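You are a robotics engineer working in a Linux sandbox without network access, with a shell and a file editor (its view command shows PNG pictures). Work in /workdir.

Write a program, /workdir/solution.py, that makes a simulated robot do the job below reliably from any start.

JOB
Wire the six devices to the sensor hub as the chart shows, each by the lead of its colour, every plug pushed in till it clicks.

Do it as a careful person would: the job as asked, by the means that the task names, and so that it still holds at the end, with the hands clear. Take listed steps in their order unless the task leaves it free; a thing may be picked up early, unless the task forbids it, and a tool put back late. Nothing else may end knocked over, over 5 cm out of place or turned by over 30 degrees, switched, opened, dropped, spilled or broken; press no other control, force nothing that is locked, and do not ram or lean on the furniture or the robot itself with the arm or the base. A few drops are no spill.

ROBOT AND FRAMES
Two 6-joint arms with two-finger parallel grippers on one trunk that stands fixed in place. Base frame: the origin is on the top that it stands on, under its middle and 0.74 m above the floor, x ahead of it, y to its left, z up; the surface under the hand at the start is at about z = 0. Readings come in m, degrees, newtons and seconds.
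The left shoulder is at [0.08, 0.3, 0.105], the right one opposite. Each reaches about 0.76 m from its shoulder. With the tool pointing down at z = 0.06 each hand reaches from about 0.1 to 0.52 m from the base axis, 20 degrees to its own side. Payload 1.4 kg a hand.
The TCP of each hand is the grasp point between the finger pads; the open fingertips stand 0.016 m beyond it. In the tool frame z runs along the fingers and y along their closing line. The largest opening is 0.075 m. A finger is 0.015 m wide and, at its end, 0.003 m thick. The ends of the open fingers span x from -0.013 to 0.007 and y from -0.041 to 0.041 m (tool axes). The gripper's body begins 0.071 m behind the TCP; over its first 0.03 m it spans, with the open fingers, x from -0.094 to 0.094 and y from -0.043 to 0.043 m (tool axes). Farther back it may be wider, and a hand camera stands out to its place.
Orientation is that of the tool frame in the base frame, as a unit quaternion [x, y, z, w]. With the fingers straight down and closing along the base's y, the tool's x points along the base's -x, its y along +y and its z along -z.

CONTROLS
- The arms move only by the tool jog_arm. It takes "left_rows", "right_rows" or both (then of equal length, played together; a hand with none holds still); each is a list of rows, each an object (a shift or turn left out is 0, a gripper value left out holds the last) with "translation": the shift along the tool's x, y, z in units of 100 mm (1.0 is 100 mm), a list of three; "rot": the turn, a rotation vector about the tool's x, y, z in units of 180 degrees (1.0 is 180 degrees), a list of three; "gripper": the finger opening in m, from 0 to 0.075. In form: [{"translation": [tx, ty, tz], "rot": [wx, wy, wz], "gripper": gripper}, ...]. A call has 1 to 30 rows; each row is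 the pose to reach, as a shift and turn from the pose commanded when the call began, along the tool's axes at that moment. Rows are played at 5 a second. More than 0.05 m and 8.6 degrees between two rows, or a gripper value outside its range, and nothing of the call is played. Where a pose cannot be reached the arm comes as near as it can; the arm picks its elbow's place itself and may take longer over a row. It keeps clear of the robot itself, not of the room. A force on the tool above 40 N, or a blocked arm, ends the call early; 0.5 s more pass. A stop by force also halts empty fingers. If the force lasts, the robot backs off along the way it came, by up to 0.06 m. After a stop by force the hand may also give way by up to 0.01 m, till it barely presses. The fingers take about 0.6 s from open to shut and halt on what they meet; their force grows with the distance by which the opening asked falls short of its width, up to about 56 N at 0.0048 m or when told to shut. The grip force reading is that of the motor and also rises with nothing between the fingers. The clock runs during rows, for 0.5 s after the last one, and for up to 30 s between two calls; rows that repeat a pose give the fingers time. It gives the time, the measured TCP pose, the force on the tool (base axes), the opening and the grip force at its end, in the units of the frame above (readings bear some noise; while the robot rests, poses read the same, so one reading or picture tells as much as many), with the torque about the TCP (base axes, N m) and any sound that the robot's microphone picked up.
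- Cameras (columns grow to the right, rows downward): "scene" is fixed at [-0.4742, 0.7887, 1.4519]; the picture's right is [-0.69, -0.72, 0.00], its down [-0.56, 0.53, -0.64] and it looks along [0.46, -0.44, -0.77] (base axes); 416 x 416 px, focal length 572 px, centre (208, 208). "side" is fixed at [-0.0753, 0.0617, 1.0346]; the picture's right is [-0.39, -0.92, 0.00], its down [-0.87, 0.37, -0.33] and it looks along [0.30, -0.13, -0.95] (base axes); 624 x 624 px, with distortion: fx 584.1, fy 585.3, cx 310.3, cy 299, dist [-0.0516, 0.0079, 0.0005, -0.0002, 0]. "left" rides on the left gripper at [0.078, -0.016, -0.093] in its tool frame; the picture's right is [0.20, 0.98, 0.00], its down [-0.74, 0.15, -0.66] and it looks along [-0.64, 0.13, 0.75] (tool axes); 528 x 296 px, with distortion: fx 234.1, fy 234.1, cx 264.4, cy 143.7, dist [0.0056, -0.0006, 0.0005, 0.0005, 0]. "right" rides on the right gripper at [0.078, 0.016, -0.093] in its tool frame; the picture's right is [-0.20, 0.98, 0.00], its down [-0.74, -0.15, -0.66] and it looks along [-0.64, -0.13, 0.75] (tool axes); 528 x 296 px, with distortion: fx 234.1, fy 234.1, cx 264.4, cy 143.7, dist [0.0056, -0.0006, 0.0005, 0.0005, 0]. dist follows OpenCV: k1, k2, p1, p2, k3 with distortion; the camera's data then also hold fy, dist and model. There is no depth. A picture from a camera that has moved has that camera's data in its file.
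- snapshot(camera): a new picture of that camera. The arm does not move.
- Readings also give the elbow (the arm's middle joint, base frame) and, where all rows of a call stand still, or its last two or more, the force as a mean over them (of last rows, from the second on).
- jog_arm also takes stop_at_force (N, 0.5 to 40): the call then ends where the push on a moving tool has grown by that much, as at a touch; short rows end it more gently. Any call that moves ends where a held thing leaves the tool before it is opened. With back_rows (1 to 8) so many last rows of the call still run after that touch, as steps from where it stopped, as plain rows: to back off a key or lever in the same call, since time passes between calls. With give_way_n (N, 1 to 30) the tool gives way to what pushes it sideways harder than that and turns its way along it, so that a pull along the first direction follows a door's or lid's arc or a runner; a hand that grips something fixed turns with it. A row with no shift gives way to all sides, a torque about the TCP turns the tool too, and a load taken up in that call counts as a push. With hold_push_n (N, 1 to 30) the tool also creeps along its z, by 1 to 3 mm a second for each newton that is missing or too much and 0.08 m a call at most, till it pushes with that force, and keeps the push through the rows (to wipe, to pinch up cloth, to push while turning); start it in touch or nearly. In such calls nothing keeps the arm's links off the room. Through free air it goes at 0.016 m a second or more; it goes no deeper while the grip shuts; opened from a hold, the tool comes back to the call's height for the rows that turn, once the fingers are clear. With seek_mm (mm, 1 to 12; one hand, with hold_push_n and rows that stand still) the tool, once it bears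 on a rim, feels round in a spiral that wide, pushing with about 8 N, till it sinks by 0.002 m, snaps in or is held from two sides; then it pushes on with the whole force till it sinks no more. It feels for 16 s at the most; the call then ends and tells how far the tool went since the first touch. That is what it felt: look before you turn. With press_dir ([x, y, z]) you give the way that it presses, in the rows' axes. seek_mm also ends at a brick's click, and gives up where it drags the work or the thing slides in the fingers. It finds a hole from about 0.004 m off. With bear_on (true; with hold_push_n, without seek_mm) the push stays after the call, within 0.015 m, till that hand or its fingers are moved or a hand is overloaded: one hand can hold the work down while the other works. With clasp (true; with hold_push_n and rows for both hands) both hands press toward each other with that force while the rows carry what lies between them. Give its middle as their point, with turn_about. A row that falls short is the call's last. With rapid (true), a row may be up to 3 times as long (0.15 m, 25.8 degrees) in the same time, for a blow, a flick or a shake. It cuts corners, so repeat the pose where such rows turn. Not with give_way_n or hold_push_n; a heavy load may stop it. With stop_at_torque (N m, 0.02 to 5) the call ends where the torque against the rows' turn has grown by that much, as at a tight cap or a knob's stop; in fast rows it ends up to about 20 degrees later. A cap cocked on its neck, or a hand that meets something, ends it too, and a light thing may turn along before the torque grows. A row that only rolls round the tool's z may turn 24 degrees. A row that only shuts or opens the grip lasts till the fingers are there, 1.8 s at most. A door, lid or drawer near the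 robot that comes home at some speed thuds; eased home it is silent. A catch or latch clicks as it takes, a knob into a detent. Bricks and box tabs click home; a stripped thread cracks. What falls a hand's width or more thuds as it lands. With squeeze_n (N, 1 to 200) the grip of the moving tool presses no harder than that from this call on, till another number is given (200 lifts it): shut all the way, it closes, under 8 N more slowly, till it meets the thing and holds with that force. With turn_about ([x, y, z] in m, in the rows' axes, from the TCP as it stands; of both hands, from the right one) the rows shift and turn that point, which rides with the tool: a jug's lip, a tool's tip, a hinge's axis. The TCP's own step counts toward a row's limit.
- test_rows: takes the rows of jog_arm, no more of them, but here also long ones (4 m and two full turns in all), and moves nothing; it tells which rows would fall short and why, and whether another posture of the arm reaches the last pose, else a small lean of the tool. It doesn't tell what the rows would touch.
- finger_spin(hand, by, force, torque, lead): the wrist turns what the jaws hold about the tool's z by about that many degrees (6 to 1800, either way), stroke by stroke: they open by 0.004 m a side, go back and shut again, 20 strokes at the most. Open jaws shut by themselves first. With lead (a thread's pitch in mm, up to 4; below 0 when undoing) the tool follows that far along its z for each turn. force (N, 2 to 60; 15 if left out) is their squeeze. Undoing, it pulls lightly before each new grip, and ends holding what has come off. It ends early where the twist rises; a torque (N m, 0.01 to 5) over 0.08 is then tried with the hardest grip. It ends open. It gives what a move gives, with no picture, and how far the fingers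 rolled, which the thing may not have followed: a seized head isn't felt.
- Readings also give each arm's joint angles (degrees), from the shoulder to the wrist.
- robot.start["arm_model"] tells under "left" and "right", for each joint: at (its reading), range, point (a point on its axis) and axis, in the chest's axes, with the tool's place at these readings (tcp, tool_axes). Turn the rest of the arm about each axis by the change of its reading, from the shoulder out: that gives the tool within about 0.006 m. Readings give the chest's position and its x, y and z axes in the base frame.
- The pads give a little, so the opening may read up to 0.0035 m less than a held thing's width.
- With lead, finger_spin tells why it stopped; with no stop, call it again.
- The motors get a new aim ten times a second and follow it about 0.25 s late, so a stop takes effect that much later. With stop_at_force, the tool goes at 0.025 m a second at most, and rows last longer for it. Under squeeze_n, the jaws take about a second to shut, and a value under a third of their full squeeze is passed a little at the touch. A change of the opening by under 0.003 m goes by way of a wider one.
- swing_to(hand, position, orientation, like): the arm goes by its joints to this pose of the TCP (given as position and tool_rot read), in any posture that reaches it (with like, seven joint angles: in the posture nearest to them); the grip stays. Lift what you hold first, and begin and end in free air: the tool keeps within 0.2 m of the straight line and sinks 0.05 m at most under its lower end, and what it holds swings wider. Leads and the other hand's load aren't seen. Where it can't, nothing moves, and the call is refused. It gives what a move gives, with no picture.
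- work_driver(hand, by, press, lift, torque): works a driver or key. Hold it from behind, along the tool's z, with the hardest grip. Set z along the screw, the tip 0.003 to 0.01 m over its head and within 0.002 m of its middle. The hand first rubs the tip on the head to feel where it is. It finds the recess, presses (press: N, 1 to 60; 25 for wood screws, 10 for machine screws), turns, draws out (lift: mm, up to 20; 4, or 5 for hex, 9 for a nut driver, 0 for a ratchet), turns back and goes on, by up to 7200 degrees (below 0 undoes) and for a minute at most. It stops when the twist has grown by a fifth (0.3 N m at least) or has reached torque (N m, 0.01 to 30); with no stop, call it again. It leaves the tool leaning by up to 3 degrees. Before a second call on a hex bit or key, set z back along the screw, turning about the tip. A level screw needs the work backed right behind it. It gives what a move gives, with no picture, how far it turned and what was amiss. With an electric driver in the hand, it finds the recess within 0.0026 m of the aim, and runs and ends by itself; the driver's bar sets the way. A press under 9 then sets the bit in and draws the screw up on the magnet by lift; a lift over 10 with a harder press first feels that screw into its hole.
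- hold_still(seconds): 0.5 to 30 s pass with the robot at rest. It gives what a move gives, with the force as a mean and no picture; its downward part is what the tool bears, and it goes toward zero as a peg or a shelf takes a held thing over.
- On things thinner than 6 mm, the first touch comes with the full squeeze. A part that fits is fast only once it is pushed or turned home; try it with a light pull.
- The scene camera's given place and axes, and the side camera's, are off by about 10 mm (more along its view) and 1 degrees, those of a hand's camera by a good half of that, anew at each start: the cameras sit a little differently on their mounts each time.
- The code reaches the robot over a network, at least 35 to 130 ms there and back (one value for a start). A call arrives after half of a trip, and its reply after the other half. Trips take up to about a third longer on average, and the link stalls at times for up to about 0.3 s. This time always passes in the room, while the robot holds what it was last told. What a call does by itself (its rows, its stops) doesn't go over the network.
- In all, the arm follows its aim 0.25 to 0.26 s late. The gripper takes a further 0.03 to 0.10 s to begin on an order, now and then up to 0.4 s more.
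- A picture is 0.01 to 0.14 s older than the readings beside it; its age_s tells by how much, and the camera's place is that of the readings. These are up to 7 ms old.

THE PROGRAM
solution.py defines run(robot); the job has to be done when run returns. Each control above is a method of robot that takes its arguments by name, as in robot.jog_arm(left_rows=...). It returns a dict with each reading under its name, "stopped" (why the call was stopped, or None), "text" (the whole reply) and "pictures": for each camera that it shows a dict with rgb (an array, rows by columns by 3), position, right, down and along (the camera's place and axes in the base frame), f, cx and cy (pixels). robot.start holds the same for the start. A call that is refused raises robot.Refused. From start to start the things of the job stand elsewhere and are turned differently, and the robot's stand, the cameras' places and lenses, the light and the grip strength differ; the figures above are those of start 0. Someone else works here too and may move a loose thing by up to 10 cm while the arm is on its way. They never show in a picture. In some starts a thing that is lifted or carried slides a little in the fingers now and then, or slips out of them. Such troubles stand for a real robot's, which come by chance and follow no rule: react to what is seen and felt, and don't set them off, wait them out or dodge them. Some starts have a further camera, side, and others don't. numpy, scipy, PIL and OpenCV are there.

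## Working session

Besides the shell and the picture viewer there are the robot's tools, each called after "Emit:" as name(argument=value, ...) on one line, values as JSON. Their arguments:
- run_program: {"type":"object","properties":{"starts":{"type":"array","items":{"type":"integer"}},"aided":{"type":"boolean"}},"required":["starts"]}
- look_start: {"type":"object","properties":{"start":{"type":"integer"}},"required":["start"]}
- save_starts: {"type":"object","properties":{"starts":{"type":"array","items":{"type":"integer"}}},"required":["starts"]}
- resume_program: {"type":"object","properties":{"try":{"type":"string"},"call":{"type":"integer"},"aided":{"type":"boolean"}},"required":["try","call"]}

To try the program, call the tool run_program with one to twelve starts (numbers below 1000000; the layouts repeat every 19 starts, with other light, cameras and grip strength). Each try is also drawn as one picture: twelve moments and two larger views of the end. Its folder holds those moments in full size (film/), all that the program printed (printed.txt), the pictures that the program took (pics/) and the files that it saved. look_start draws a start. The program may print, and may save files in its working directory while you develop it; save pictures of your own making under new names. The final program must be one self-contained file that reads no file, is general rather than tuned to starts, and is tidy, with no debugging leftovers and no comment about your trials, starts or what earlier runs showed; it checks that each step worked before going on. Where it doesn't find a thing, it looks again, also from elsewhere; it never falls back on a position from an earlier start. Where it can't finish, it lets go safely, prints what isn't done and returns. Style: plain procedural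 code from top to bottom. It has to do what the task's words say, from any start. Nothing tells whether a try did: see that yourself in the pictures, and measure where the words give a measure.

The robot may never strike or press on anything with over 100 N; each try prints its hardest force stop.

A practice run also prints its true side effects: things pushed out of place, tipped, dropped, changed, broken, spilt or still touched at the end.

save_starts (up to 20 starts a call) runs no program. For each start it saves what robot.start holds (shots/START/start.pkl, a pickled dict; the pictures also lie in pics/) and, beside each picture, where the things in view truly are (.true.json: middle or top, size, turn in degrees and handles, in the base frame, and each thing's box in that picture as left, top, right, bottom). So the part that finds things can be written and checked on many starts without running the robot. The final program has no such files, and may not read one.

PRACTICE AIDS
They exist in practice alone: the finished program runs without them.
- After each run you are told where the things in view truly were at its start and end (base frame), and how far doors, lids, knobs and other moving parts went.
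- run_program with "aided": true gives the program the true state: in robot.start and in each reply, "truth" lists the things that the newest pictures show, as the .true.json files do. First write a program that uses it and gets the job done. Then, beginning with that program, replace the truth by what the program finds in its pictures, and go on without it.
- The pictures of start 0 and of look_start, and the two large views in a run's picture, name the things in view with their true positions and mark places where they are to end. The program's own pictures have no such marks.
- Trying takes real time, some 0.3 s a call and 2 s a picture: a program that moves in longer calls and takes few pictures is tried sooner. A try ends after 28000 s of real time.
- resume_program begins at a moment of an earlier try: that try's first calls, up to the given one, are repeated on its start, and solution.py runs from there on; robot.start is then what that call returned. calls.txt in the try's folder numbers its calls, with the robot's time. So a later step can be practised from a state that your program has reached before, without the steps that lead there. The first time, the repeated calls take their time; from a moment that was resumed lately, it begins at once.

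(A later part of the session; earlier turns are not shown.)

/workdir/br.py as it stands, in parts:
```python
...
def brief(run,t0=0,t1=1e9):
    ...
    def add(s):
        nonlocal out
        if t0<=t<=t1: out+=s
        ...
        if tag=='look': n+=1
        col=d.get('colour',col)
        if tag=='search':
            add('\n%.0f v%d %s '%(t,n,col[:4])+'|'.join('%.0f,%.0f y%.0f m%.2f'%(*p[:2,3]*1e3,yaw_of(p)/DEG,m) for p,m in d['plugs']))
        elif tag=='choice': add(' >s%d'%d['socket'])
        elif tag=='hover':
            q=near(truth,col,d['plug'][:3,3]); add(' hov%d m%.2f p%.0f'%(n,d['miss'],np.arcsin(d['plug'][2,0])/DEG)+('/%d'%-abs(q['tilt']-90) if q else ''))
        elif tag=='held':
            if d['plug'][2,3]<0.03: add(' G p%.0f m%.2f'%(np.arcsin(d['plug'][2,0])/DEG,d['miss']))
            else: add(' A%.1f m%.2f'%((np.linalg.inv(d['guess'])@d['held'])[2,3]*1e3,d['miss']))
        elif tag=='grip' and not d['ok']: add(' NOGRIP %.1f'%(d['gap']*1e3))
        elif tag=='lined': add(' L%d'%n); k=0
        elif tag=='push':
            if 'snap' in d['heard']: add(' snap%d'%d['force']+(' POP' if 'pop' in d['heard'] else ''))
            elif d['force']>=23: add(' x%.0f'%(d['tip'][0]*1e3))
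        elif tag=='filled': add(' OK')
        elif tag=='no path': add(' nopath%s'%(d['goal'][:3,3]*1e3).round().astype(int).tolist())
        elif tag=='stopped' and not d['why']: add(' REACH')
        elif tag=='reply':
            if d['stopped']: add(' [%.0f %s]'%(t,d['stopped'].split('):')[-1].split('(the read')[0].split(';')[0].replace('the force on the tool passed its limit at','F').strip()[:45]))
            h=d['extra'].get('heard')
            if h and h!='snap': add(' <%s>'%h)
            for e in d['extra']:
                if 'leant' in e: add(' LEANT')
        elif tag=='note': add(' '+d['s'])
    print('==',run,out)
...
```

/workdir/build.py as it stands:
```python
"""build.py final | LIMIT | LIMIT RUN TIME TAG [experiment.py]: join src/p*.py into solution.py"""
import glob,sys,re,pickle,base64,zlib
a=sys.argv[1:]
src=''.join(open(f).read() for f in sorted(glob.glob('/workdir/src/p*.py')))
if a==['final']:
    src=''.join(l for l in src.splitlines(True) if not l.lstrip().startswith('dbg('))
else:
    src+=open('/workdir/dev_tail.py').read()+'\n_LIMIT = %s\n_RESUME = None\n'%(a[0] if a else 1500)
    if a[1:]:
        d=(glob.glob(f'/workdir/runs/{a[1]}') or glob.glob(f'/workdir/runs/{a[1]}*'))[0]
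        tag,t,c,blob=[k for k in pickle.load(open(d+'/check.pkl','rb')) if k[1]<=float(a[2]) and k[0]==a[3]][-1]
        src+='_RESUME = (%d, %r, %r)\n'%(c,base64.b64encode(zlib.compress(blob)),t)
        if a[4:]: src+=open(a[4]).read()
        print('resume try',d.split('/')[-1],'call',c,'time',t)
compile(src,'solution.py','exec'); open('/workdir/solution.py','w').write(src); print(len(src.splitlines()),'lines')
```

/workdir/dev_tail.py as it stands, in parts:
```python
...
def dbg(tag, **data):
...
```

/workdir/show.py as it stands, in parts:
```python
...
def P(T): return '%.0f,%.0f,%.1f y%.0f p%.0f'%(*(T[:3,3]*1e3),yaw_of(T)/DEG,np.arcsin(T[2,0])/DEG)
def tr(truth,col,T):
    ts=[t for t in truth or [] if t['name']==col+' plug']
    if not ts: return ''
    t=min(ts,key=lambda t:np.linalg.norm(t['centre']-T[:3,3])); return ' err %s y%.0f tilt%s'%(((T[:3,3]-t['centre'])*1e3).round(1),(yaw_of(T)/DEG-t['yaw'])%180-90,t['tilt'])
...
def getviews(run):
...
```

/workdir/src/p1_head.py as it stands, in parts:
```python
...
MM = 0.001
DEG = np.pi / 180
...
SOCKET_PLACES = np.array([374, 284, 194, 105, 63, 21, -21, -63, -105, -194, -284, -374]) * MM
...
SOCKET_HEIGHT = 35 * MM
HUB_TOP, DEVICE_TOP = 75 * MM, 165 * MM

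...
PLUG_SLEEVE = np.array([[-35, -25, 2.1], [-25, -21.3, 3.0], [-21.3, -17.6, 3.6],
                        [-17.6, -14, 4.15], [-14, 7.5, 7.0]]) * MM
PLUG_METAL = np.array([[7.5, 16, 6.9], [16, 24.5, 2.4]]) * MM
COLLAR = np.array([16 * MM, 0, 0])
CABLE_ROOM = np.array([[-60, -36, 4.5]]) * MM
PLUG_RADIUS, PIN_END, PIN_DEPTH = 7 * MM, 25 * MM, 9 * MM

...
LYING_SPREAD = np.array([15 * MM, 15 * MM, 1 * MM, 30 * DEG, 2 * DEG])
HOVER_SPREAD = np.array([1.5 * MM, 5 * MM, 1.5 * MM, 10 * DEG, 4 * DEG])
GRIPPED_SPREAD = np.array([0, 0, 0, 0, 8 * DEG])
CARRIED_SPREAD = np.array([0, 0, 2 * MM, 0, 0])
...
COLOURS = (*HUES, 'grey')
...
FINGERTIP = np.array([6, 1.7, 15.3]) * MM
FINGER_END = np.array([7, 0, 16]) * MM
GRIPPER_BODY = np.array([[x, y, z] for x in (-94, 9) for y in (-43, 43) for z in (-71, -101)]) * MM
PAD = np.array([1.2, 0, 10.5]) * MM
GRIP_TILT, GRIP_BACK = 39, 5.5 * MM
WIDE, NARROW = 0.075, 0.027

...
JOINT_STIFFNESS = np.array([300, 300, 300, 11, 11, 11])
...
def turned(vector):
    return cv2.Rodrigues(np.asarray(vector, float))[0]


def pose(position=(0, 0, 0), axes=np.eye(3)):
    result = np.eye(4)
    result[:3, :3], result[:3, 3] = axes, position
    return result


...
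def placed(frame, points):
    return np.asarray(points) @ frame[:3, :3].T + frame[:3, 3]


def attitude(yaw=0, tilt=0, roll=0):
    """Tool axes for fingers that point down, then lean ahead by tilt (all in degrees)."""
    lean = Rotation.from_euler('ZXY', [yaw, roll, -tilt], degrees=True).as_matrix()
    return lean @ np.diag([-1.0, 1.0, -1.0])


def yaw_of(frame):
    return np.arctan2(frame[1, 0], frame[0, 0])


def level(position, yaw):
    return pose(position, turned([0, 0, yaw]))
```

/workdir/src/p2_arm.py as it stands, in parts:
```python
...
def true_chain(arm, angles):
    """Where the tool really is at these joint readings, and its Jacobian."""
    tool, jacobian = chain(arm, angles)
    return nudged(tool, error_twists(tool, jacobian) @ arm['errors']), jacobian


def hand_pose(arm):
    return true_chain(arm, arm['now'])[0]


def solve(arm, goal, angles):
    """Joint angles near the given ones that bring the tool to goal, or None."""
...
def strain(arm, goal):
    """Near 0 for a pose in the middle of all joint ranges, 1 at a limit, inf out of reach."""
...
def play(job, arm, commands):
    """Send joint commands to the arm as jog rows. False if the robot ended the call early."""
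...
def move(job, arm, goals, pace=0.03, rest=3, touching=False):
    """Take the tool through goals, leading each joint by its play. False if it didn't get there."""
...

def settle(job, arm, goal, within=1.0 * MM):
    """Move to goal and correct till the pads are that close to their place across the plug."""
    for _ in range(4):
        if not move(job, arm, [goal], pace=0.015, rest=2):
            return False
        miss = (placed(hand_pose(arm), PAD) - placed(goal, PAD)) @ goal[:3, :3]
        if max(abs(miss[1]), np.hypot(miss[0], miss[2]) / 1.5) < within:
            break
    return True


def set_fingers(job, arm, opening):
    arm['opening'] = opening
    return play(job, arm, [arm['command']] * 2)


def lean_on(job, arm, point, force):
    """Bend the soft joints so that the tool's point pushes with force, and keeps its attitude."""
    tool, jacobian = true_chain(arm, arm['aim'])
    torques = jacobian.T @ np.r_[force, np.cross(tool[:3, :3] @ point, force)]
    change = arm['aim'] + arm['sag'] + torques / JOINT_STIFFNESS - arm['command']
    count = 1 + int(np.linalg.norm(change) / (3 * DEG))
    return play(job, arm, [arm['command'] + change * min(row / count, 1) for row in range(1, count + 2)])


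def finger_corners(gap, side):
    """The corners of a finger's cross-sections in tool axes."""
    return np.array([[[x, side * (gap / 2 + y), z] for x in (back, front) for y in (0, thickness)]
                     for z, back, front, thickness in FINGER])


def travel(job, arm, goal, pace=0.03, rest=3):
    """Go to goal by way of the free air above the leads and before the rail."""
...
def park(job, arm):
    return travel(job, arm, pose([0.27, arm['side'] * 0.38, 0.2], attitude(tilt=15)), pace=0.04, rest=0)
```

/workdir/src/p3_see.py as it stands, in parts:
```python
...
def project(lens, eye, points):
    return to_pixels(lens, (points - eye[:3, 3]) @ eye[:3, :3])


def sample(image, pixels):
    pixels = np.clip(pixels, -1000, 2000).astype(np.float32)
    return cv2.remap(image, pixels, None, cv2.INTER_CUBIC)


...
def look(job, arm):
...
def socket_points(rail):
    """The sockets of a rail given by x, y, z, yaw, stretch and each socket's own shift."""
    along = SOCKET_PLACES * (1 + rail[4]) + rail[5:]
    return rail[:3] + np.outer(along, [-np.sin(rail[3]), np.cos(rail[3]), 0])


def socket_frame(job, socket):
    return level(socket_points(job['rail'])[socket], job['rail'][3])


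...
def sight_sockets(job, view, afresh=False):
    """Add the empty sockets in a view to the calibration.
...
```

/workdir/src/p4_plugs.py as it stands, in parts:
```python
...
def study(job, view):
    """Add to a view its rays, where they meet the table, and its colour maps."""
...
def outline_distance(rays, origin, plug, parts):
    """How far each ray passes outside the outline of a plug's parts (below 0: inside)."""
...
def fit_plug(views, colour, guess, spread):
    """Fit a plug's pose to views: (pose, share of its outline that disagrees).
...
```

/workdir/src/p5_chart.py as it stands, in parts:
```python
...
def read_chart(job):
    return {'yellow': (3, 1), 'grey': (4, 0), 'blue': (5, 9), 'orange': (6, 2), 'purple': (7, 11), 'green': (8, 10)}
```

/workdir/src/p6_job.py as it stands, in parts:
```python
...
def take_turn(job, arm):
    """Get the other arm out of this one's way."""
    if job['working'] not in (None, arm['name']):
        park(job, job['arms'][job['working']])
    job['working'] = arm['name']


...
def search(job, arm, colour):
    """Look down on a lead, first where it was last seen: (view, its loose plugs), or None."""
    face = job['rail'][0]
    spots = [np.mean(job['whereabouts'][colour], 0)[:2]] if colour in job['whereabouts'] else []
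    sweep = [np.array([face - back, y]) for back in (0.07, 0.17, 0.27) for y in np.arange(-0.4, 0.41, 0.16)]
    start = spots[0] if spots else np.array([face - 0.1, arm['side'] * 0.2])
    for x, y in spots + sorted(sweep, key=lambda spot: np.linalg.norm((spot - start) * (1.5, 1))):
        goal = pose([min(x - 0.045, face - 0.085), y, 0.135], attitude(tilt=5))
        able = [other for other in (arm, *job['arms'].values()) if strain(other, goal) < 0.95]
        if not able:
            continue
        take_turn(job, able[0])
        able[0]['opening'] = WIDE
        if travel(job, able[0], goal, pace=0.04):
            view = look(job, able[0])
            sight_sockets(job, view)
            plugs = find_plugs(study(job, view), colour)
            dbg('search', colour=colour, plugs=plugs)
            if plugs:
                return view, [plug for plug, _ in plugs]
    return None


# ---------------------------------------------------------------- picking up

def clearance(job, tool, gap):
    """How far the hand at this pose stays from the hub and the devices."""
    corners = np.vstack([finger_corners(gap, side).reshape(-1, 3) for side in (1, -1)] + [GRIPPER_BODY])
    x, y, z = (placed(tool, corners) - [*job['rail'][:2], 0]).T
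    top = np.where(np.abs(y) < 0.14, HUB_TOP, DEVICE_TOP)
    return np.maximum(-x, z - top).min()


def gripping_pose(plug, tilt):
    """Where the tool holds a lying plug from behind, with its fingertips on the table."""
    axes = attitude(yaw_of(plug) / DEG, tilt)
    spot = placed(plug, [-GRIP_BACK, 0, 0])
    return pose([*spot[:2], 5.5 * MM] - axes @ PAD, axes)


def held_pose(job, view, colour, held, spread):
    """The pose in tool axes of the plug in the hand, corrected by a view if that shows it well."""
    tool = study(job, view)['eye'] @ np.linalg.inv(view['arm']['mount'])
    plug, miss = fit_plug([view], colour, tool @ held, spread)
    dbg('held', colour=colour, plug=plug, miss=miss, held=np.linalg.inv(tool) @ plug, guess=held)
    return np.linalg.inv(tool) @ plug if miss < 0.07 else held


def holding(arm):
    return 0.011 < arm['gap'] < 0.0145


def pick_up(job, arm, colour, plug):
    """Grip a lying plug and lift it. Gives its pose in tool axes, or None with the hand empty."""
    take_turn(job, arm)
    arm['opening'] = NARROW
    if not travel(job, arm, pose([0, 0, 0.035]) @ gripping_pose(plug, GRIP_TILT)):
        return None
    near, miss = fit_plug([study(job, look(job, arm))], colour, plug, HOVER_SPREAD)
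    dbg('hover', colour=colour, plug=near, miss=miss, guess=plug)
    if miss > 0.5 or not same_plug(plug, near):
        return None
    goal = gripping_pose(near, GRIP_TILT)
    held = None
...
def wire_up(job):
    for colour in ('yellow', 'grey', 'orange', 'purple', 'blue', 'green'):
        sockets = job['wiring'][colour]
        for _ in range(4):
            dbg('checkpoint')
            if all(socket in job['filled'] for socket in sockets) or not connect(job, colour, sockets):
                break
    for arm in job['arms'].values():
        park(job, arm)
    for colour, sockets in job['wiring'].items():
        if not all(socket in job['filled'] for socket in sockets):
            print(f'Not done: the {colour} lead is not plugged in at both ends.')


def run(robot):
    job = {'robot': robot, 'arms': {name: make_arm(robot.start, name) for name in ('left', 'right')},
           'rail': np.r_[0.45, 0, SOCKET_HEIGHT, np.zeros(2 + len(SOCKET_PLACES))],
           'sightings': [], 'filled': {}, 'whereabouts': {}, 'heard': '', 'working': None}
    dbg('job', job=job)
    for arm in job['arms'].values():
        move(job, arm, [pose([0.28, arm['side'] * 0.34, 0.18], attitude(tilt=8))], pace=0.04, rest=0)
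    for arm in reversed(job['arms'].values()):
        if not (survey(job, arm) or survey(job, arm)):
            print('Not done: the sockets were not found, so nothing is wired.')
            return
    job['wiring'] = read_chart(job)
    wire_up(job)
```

View /workdir/v/t.png

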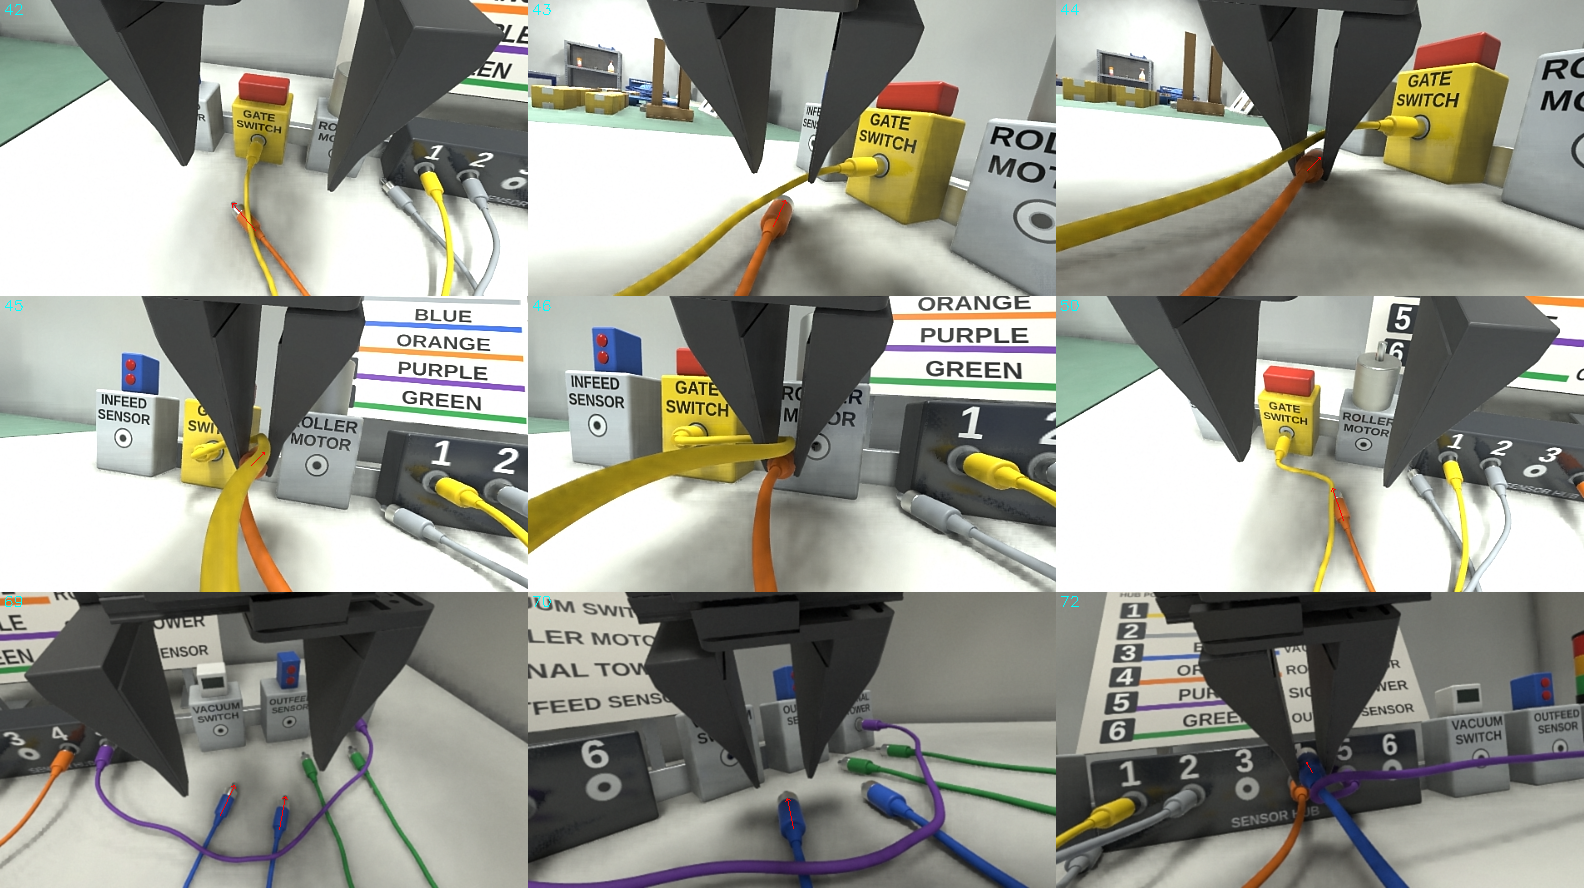

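```bash
cd /workdir
cp src/p6_job.py old_p6_v1.txt && python3 - <<'E'
s=open('src/p6_job.py').read()
a=s.index("# ---------------------------------------------------------------- picking up")
head=s[:a]
head=head.replace("goal = pose([min(x - 0.045, face - 0.085), y, 0.135], attitude(tilt=5))","goal = pose([min(x - 0.02, face - 0.07), y, 0.135], attitude(tilt=5))")
body='''# ---------------------------------------------------------------- picking up

def clearance(job, tool, gap):
    """How far the hand at this pose stays from the hub and the devices."""
    corners = np.vstack([finger_corners(gap, side).reshape(-1, 3) for side in (1, -1)] + [GRIPPER_BODY])
    x, y, z = (placed(tool, corners) - [*job['rail'][:2], 0]).T
    top = np.where(np.abs(y) < 0.14, HUB_TOP, np.where(np.abs(y) < 0.32, DEVICE_TOP, TOWER_TOP))
    return np.maximum(-x, z - top).min()


def gripping_pose(plug, yaw=0, tilt=GRIP_TILT, along=0):
    """Where the tool grips a plug, from behind unless yaw is 180, with its fingertips just off the table."""
    axes = attitude(yaw, tilt)
    tool = plug @ pose([along - GRIP_BACK, 0, 0] - axes @ PAD, axes)
    return pose([0, 0, max(0, TIP_CLEARANCE - placed(tool, FINGER_ENDS)[:, 2].min())]) @ tool


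def clutter(views, colour, plug, along, opening):
    """How much of other cables and plugs two views show where the fingers would come down."""
    grid = np.mgrid[-9:9.1:2, -opening / MM / 2 - 4:opening / MM / 2 + 4.1:2, 3:44:2].reshape(3, -1).T * MM
    grid[:, 0] += along - GRIP_BACK - 0.3 * grid[:, 2] * (grid[:, 0] < 0)
    points = placed(level([*plug[:2, 3], 0], yaw_of(plug)), grid)
    shown = []
    for view in views:
        origin, pixels = view['eye'][:3, 3], project(view['arm']['lens'], view['eye'], points)[None]
        rays = (points - origin) / np.linalg.norm(points - origin, axis=1, keepdims=True)
        own = outline_distance(rays, origin, plug, np.vstack([PLUG_SLEEVE, PLUG_METAL, OWN_CABLE])) < 2 * MM
        hidden = sample(view['hand'].astype(np.float32), pixels)[0] > 0.5
        shown.append([(hidden | (sample(view['maps'][other].astype(np.float32), pixels)[0] > 0.6))
                      & ~(own & (other in (colour, 'grey'))) for other in COLOURS])
    return np.all(shown, 0).any(0).sum()


def choose_entry(job, arm, views, colour, plug, grip):
    """Where along a plug the fingers come down, and how wide, so as to catch no other cable."""
    costs = {}
    for along, opening, bother in ENTRIES:
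        tool = gripping_pose(plug, *grip, along)
        if along == 0 or (clearance(job, tool, opening) > 4 * MM and strain(arm, tool) < 0.95):
            costs[along, opening] = bother + clutter(views, colour, plug, along, opening)
    dbg('note', s='E' + ','.join('%d' % cost for cost in costs.values()) + '>%.0f' % (min(costs, key=costs.get)[0] / MM))
    return min(costs, key=costs.get)


def held_pose(job, view, colour, held, spread):
    """The pose in tool axes of the plug in the hand, corrected by a view if that shows it well."""
    tool = study(job, view)['eye'] @ np.linalg.inv(view['arm']['mount'])
    plug, miss = fit_plug([view], colour, tool @ held, spread)
    dbg('held', colour=colour, plug=plug, miss=miss, held=np.linalg.inv(tool) @ plug, guess=held, carried=spread is CARRIED_SPREAD)
    return np.linalg.inv(tool) @ plug if miss < 0.12 and colour != 'grey' else held


def holding(arm):
    return 0.011 < arm['gap'] < 0.0145


def pick_up(job, arm, colour, plug, grip, overview):
    """Grip a lying plug and lift it. Gives its pose in tool axes, or None with the hand empty."""
    take_turn(job, arm)
    arm['opening'] = NARROW
    if not travel(job, arm, pose([0, 0, HOVER]) @ gripping_pose(plug, *grip)):
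        return None
    views = [overview, study(job, look(job, arm))]
    near, miss = fit_plug(views, colour, plug, HOVER_SPREAD)
    dbg('hover', colour=colour, plug=near, miss=miss, guess=plug)
    if 0.5 < miss < np.inf:
        return None
    plug = near if miss < 0.25 else plug
    along, opening = choose_entry(job, arm, views, colour, plug, grip)
    entry, goal, held = gripping_pose(plug, *grip, along), gripping_pose(plug, *grip), None
    arm['opening'] = opening
    if move(job, arm, [pose([0, 0, HOVER]) @ entry, pose([0, 0, 8 * MM]) @ entry], pace=0.012, rest=2):
        if along:
            move(job, arm, [entry], pace=0.005, rest=1)
            set_fingers(job, arm, NARROW)
        if settle(job, arm, goal, within=1.5 * MM, pace=0.006, tries=2):
            set_fingers(job, arm, 0)
    if holding(arm):
        held = np.linalg.inv(goal) @ plug
        held[[0, 2], 3] = (np.linalg.inv(hand_pose(arm)) @ plug)[[0, 2], 3]
        held = held_pose(job, look(job, arm), colour, held, GRIPPED_SPREAD)
    dbg('grip', gap=arm['gap'], ok=held is not None, held=held, arm=arm['name'], colour=colour)
    if held is None:
        set_fingers(job, arm, NARROW)
    drawn = gripping_pose(plug, *grip, along - 0.025) if along < 0 and held is not None else goal
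    move(job, arm, [drawn, pose([0, 0, HOVER]) @ drawn], pace=0.015, rest=0)
    return held


def put_down(job, arm, held, socket):
    """Lay the plug in the hand on the table, as nearly before its socket as the arm can."""
    now = hand_pose(arm) @ held
    wanted = socket_points(job['rail'])[socket] - [0.085, 0, 0]
    places = [level([wanted[0], now[1, 3] + (wanted[1] - now[1, 3]) * way, PLUG_RADIUS + 2 * MM], yaw_of(now) * turn)
              @ np.linalg.inv(held) for turn in (0, 0.3, 0.6, 1) for way in (1, 0.6, 0.3, 0)]
    for goal in places:
        if strain(arm, goal) < 0.85 and clearance(job, goal, NARROW) > 4 * MM:
            if travel(job, arm, pose([0, 0, HOVER]) @ goal, rest=0):
                move(job, arm, [goal], pace=0.01, rest=1, touching=True)
                break
    dbg('note', s='down')
    set_fingers(job, arm, NARROW)
    move(job, arm, [pose([0, 0, HOVER]) @ hand_pose(arm)], pace=0.02, rest=0)


# ---------------------------------------------------------------- plugging in

def plugging_pose(job, socket, held, roll, depth, shift=(0, 0)):
    """Where the tool holds the pin's end that deep in a socket."""
    frame = socket_frame(job, socket) @ pose([depth - PIN_END, *shift], turned([roll * DEG, 0, 0]))
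    return frame @ np.linalg.inv(held)


def best_roll(job, arm, socket, held):
    """The roll about the plug's axis that suits the arm best at a socket, and what it costs."""
    costs = {roll: strain(arm, plugging_pose(job, socket, held, roll, PIN_DEPTH + 0.02)) + abs(roll) / 150
             for roll in range(-30, 31, 10)}
    roll = min(costs, key=costs.get)
    return roll, costs[roll]


def take_aim(job, arm, colour, socket, held):
    """Hold the plug beside its socket and look at both: (its pose in the hand, the socket's shift)."""
    goal = plugging_pose(job, socket, held, best_roll(job, arm, socket, held)[0], -45 * MM)
    aside = np.copysign(38 * MM, hand_pose(arm)[1, 3] - goal[1, 3])
    if not travel(job, arm, pose([0, aside, 22 * MM]) @ goal) or not holding(arm):
        return held, np.zeros(2)
    view = look(job, arm)
    shift = sight_sockets(job, view).get(socket, np.zeros(3))[1:]
    return held_pose(job, view, colour, held, CARRIED_SPREAD), shift


def push_home(job, arm, socket, held, shift):
    """Line the plug up and push till it clicks. If it doesn't, draw back."""
    roll = best_roll(job, arm, socket, held)[0]
    before, close, touching = (plugging_pose(job, socket, held, roll, depth * MM, shift) for depth in (-22, -7, 1))
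    if not (move(job, arm, [pose([0, 0, 15 * MM]) @ before, before], pace=0.015, rest=0)
            and settle(job, arm, close) and holding(arm)):
        return False
    dbg('extra', n=look(job, arm) and 0)
    dbg('lined', socket=socket, tip=placed(hand_pose(arm) @ held, [PIN_END, 0, 0]), target=socket_points(job['rail'])[socket], plug=hand_pose(arm) @ held, roll=roll)
    job['heard'], pin, inward = '', placed(held, [PIN_END, 0, 0]), socket_frame(job, socket)[:3, 0]
    if move(job, arm, [touching], pace=0.003, rest=0, touching=True):
        for force, advance in PUSHES:
            going = lean_on(job, arm, pose(inward * advance) @ touching, pin, inward * force)
            dbg('push', force=force, tip=placed(hand_pose(arm), pin) - socket_points(job['rail'])[socket], heard=job['heard'], last=force == PUSHES[-1][0] or not going)
            if not going or 'snap' in job['heard']:
                break
    lean_on(job, arm, pose(-3 * MM * inward) @ hand_pose(arm), pin, np.zeros(3))
    if 'snap' in job['heard'] and 'pop' not in job['heard']:
        return True
    move(job, arm, [before], pace=0.008, rest=0, touching=True)
    return False


def plug_in(job, arm, colour, socket, held):
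    """Seat the plug in the hand in a socket and let go of it. False with the plug still held, or lost."""
    for k, step in enumerate(AIMS):
        if k % 3 == 0:
            held, shift = take_aim(job, arm, colour, socket, held)
        if not holding(arm):
            break
        if push_home(job, arm, socket, held, shift + step):
            set_fingers(job, arm, 0.022)
            move(job, arm, [hand_pose(arm) @ pose([0, 0, -0.04])], pace=0.012, rest=0)
            return True
    return False


def choose_grip(job, plug, socket):
    """The arm and grip (yaw, tilt) for a plug, and whether that arm can take it straight to the socket."""
    options = []
    for arm in job['arms'].values():
        for grip in ((0, GRIP_TILT), (0, 20), (0, 5), (180, 5), (180, 20), (180, GRIP_TILT)):
            tool = gripping_pose(plug, *grip)
            cost = max(strain(arm, tool), strain(arm, pose([0, 0, HOVER]) @ tool))
            if cost < 0.95 and clearance(job, tool, NARROW) > 3 * MM:
                onward = best_roll(job, arm, socket, np.linalg.inv(tool) @ plug)[1] if grip == (0, GRIP_TILT) else 2
                options.append((cost + min(onward, 2) + (arm['side'] * (socket - 5.5) > 0) * 0.2, onward < 1.1, arm, grip))
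    return min(options, key=lambda option: option[0])[1:] if options else None


def connect(job, colour, socket):
    """Try to put a loose plug of a lead into one of its sockets."""
    other = sum(job['wiring'][colour]) - socket
    found = search(job, job['arms']['left' if socket + other < 11 else 'right'], colour)
    if found is None:
        return
    view, plugs = found
    plugs = sorted(plugs[:1 if other in job['filled'] else 2], key=lambda plug: plug[1, 3] * (socket - other))
    job['whereabouts'][colour] = [plug[:3, 3] for plug in plugs]
    dbg('choice', colour=colour, socket=socket, plug=plugs[0])
    choice = choose_grip(job, plugs[0], socket)
    if choice is None:
        dbg('note', s='NO GRIP')
        return
    direct, arm, grip = choice
    dbg('note', s='%s%s' % (arm['name'][0], '' if direct else grip))
    held = pick_up(job, arm, colour, plugs[0], grip, view)
    if held is None:
        return
    goal = socket_points(job['rail'])[socket] - [0.08, 0, 0]
    twin = plugs[-1][:3, 3]
    job['whereabouts'][colour] = [goal + np.clip(twin - goal, -0.2, 0.2) * (0.4, 1, 1)]
    if direct and plug_in(job, arm, colour, socket, held):
        job['filled'][socket] = colour
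        dbg('filled', colour=colour, socket=socket)
    elif arm['gap'] > 0.002:
        put_down(job, arm, held, socket)
        job['whereabouts'][colour] = [hand_pose(arm)[:3, 3]]


# ---------------------------------------------------------------- the job

def order_of_work(wiring):
    """The (colour, socket) pairs in an order that never takes a plug out across a lead fast at both ends.

    First comes the end of each lead that fewer leads arch over, then the other ends, widest arch first.
    """
    def arches_over(socket):
        return sum(min(ends) < socket < max(ends) for ends in wiring.values())

    ends = {colour: sorted(sockets, key=arches_over) for colour, sockets in wiring.items()}
    first = sorted(ends, key=lambda colour: -abs(SOCKET_PLACES[ends[colour][0]]))
    second = sorted(ends, key=lambda colour: -np.ptp(SOCKET_PLACES[ends[colour]]))
    return [(colour, ends[colour][0]) for colour in first] + [(colour, ends[colour][1]) for colour in second]


def wire_up(job):
    for colour, socket in order_of_work(job['wiring']):
        for _ in range(3):
            if socket not in job['filled']:
                dbg('checkpoint')
                connect(job, colour, socket)
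    for arm in job['arms'].values():
        park(job, arm)
    for colour, sockets in job['wiring'].items():
        if not all(socket in job['filled'] for socket in sockets):
            print(f'Not done: the {colour} lead is not plugged in at both ends.')


'''
open('src/p6_job.py','w').write(head+body+s[s.index("def run(robot):"):])

s=open('src/p2_arm.py').read()
s=s.replace("def settle(job, arm, goal, within=1.0 * MM):","def settle(job, arm, goal, within=1.0 * MM, pace=0.015, tries=4):").replace("for _ in range(4):\n        if not move(job, arm, [goal], pace=0.015, rest=2):","for _ in range(tries):\n        if not move(job, arm, [goal], pace, rest=2):")
a=s.index("def lean_on"); b=s.index("def finger_corners")
s=s[:a]+'''def lean_on(job, arm, goal, point, force):
    """Bend the soft joints about goal so that the tool's point pushes with force, and keeps its attitude."""
    angles = solve(arm, goal, arm['aim'])
    arm['aim'] = arm['aim'] if angles is None else angles
    tool, jacobian = true_chain(arm, arm['aim'])
    torques = jacobian.T @ np.r_[force, np.cross(tool[:3, :3] @ point, force)]
    change = arm['aim'] + arm['sag'] + torques / JOINT_STIFFNESS - arm['command']
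    count = 1 + int(np.linalg.norm(change) / (2.5 * DEG))
    return play(job, arm, [arm['command'] + change * min(row / count, 1) for row in range(1, count + 2)])


'''+s[b:]
open('src/p2_arm.py','w').write(s)

s=open('src/p1_head.py').read()
s=s.replace("HUB_TOP, DEVICE_TOP = 75 * MM, 165 * MM","HUB_TOP, DEVICE_TOP, TOWER_TOP = 72 * MM, 122 * MM, 165 * MM")
s=s.replace("FINGER_END = np.array([7, 0, 16]) * MM","FINGER_ENDS = np.array([[7, 0, 16], [-4, 0, 16]]) * MM")
s=s.replace("WIDE, NARROW = 0.075, 0.027","""WIDE, NARROW = 0.075, 0.025
TIP_CLEARANCE, HOVER = 1.2 * MM, 50 * MM

# Where the fingers may come down along a plug, how wide, and how much clutter that is worth.
ENTRIES = [(0, NARROW, 0), (-0.025, 0.013, 8), (0.026, 0.012, 10), (-0.042, 0.011, 12), (0.042, 0.003, 14)]

# Where the pin is aimed from a socket's middle, try by try, as it tends to slide down when it meets the face.
AIMS = np.array([(0, 1.5), (0, 4.5), (0, -2), (3, 2), (-3, 2), (0, 7.5)]) * MM
# The stages of a push: newtons, and how far the hand follows the pin.
PUSHES = [(6, 1 * MM), (16, 6 * MM), (19, 10 * MM), (22, 14 * MM)]""")
s=s.replace("HOVER_SPREAD = np.array([1.5 * MM, 5 * MM, 1.5 * MM, 10 * DEG, 4 * DEG])","HOVER_SPREAD = np.array([10 * MM, 10 * MM, 1 * MM, 10 * DEG, 5 * DEG])")
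s=s.replace("GRIPPED_SPREAD = np.array([0, 0, 0, 0, 8 * DEG])","GRIPPED_SPREAD = np.array([0, 0, 1.5 * MM, 0, 2 * DEG])")
s=s.replace("CABLE_ROOM = np.array([[-60, -36, 4.5]]) * MM","CABLE_ROOM = np.array([[-60, -36, 4.5]]) * MM\nOWN_CABLE = np.array([[-45, -25, 4], [-90, -45, 8]]) * MM")
open('src/p1_head.py','w').write(s)
s=open('br.py').read()
s=s.replace("if d['plug'][2,3]<0.03: add(' G p%.0f m%.2f'%(np.arcsin(d['plug'][2,0])/DEG,d['miss']))","if not d.get('carried',d['plug'][2,3]>0.03): add(' G%.1f m%.2f'%((np.linalg.inv(d['guess'])@d['held'])[2,3]*1e3,d['miss']))")
s=s.replace("elif d['force']>=23:","elif d.get('last',d['force']>=23):").replace(".strip()[:45]",".replace('the arm was ','').strip()[:35]")
open('br.py','w').write(s)
E
python3 build.py 520 && cat > t5.py <<'E'
from show import *
print(order_of_work(read_chart(None)))
# two-view fits and clutter on logged search+hover pairs
for run in ('012','013_start6','013_start1'):
  V,job=getviews(run)
  for k,v in enumerate(V):
    for tag,d in v['fits']:
        if tag!='hover': continue
        col=d['colour']; vs=[study(dict(rail=u['rail']),u) for u in (V[k-1],v)]
        t=time.time(); p,m=fit_plug(vs,col,d['guess'],HOVER_SPREAD)
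        print(k,col,P(p),round(m,2),tr(v['truth'],col,p),[int(clutter(vs,col,p,a,o)) for a,o,_ in ENTRIES],round(time.time()-t,2))
E
python3 t5.py
```

```text
1073 lines
[('grey', 0), ('purple', 11), ('yellow', 1), ('green', 10), ('blue', 5), ('orange', 6), ('grey', 4), ('purple', 7), ('blue', 9), ('orange', 2), ('yellow', 3), ('green', 8)]
15 yellow 407,74,8.4 y-1 p-3 0.01  err [-5.   1.3  1.4] y-0 tilt90 [0, 0, 0, 0, 5] 0.05
19 yellow 432,8,7.1 y-41 p-0 0.03  err [-2.5  2.3  0.1] y0 tilt90 [24, 0, 310, 0, 319] 0.11
23 grey 295,149,9.3 y40 p-7 inf  err [-4.1  4.5  2.3] y2 tilt90 [140, 71, 0, 0, 23] 0.06
25 grey 299,143,9.3 y45 p-6 inf  err [-4.5  3.5  2.3] y2 tilt90 [48, 82, 0, 1, 0] 0.07
27 grey 308,138,8.7 y44 p-5 inf  err [-2.7  3.8  1.7] y1 tilt90 [12, 81, 0, 0, 0] 0.06
32 grey 386,19,9.5 y-32 p-9 0.03  err [-0.8 -0.8 -0.5] y0 tilt79 [94, 0, 39, 0, 18] 0.06
37 grey 386,22,11.2 y-27 p-14 0.04  err [-2.1  1.7  1.2] y2 tilt77 [0, 0, 0, 0, 0] 0.08
15 yellow 403,81,7.6 y1 p-2 0.02  err [-7.3  0.7  0.6] y1 tilt90 [0, 0, 1, 0, 42] 0.06
22 yellow 408,40,4.0 y-58 p6 0.03  err [ 1.1  2.1 -3. ] y-3 tilt90 [40, 0, 6, 0, 27] 0.14
27 grey 424,193,9.4 y2 p-5 0.27  err [-5.9  3.3  2.4] y1 tilt90 [0, 0, 615, 0, 889] 0.06
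32 grey 440,136,8.1 y17 p-3 inf  err [-5.6  0.7  1.1] y-1 tilt90 [701, 169, 140, 83, 51] 0.05
34 grey 443,137,6.7 y19 p1 inf  err [-3.7  2.2 -0.3] y-2 tilt90 [418, 173, 4, 138, 21] 0.04
36 grey 442,137,7.2 y20 p-1 inf  err [-4.9  1.7  0.2] y-1 tilt90 [364, 144, 3, 133, 20] 0.04
38 orange 383,351,8.7 y-4 p-3 0.01  err [-3.7  2.2  1.7] y-1 tilt90 [0, 0, 0, 0, 0] 0.05
43 orange 381,290,6.4 y51 p1 0.02  err [-1.7  1.6 -0.6] y-1 tilt90 [97, 11, 34, 0, 0] 0.05
51 orange 399,224,6.2 y26 p1 0.02  err [-3.1  1.7 -0.8] y-0 tilt90 [107, 0, 156, 0, 12] 0.05
58 purple 369,-36,8.4 y-21 p-4 0.01  [0, 0, 0, 0, 0] 0.05
63 purple 364,-151,7.0 y-36 p-1 0.02  [211, 0, 265, 0, 173] 0.05
70 blue 376,-179,8.3 y-30 p2 0.02  err [-3.4  1.2 -0.7] y-0 tilt100 [0, 0, 0, 61, 0] 0.06
74 blue 378,27,10.3 y19 p-9 0.15  err [-6.   1.9  2.3] y24 tilt86 [196, 235, 0, 48, 0] 0.06
79 blue 353,-205,6.2 y-56 p1 0.01  err [-4.9  2.  -0.8] y0 tilt90 [0, 0, 0, 0, 0] 0.04
84 green 408,-282,7.4 y-2 p-2 0.01  err [-6.2  2.2  0.4] y-1 tilt90 [2, 0, 252, 0, 530] 0.04
86 green 413,-278,6.8 y0 p-1 0.02  err [-4.9  1.9 -0.2] y0 tilt90 [11, 0, 458, 0, 630] 0.04
91 green 415,-348,7.8 y-44 p-3 0.02  err [-6.5  2.   0.8] y0 tilt90 [147, 0, 316, 0, 0] 0.04
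15 yellow 297,16,7.5 y15 p-1 0.01  err [-2.5  5.6  0.5] y-1 tilt90 [0, 0, 0, 0, 0] 0.04
24 yellow 294,62,7.1 y-75 p-0 0.05  err [0.6 7.7 0.1] y-1 tilt90 [0, 0, 0, 0, 0] 0.1
29 grey 278,176,7.3 y28 p-5 0.25  err [-1.6  5.9  0.3] y-0 tilt90 [11, 0, 0, 0, 0] 0.04
34 grey 365,93,6.8 y-41 p-3 0.05  err [-0.7  5.9 -0.2] y-1 tilt90 [138, 16, 1, 11, 0] 0.07
39 orange 356,234,7.7 y-12 p-1 0.16  err [0.3 5.2 0.7] y-2 tilt90 [0, 5, 0, 3, 190] 0.04
41 orange 358,233,7.9 y-12 p-1 0.2  err [-0.5  5.5  0.9] y-1 tilt90 [0, 17, 11, 8, 256] 0.04
46 orange 349,182,10.6 y48 p-8 0.03  err [-3.  -1.   3.6] y-1 tilt89 [99, 127, 77, 122, 33] 0.08
53 orange 336,125,10.1 y42 p-9 0.05  err [-2.5  4.6  1.1] y0 tilt81 [138, 371, 143, 260, 227] 0.06
62 purple 374,-147,5.5 y24 p4 0.03  err [ 22.8 -54.7  -1.5] y0 tilt90 [0, 0, 1, 0, 1] 0.06
67 purple 338,-154,2.9 y65 p7 0.03  err [-3.5  5.  -4.1] y2 tilt90 [0, 0, 0, 0, 0] 0.05
72 blue 358,-264,7.9 y-4 p-3 0.01  err [-8.2  3.7  0.9] y-1 tilt90 [0, 1, 175, 0, 367] 0.04
74 blue 369,-264,7.1 y-4 p-1 0.01  err [-7.3  3.7  0.1] y-1 tilt90 [9, 5, 495, 0, 778] 0.04
79 blue 390,-310,6.7 y12 p1 0.01  err [-6.3  3.7 -0.3] y-0 tilt90 [246, 4, 787, 0, 825] 0.04
88 blue 331,-285,7.7 y5 p-1 0.04  err [-7.   3.7  0.7] y0 tilt89 [0, 0, 0, 0, 0] 0.06
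90 green 292,-381,6.3 y-64 p1 0.14  err [-5.8  3.2 -0.7] y1 tilt90 [30, 0, 1, 0, 0] 0.15
```

```bash
cd /workdir; ls; wc -l src/*
```

```text
a1.py
a2.py
a3.py
a4.py
a5.py
al.py
al2.py
al3.py
am.py
ba1.pkl
ba1.py
ba13.pkl
ba2.pkl
ba2.py
ba3.py
ba6.pkl
ba8.pkl
ba_common.py
br.py
build.py
cal1.pkl
cal13.pkl
cal2.pkl
cal6.pkl
cal8.pkl
det1.pkl
det13.pkl
det2.pkl
det6.pkl
det8.pkl
dev_tail.py
devlib.py
devlib2.py
f1.py
f2.py
kin.py
lib.py
o1.txt
o2.txt
old_p6_v1.txt
pics
runs
shots
show.py
solution.py
src
start0
t1.py
t2.py
t3.py
t4.py
t5.py
util.py
v
vis.py
vis2.py
  106 src/p1_head.py
  202 src/p2_arm.py
  223 src/p3_see.py
  143 src/p4_plugs.py
    6 src/p5_chart.py
  320 src/p6_job.py
 1000 total
```

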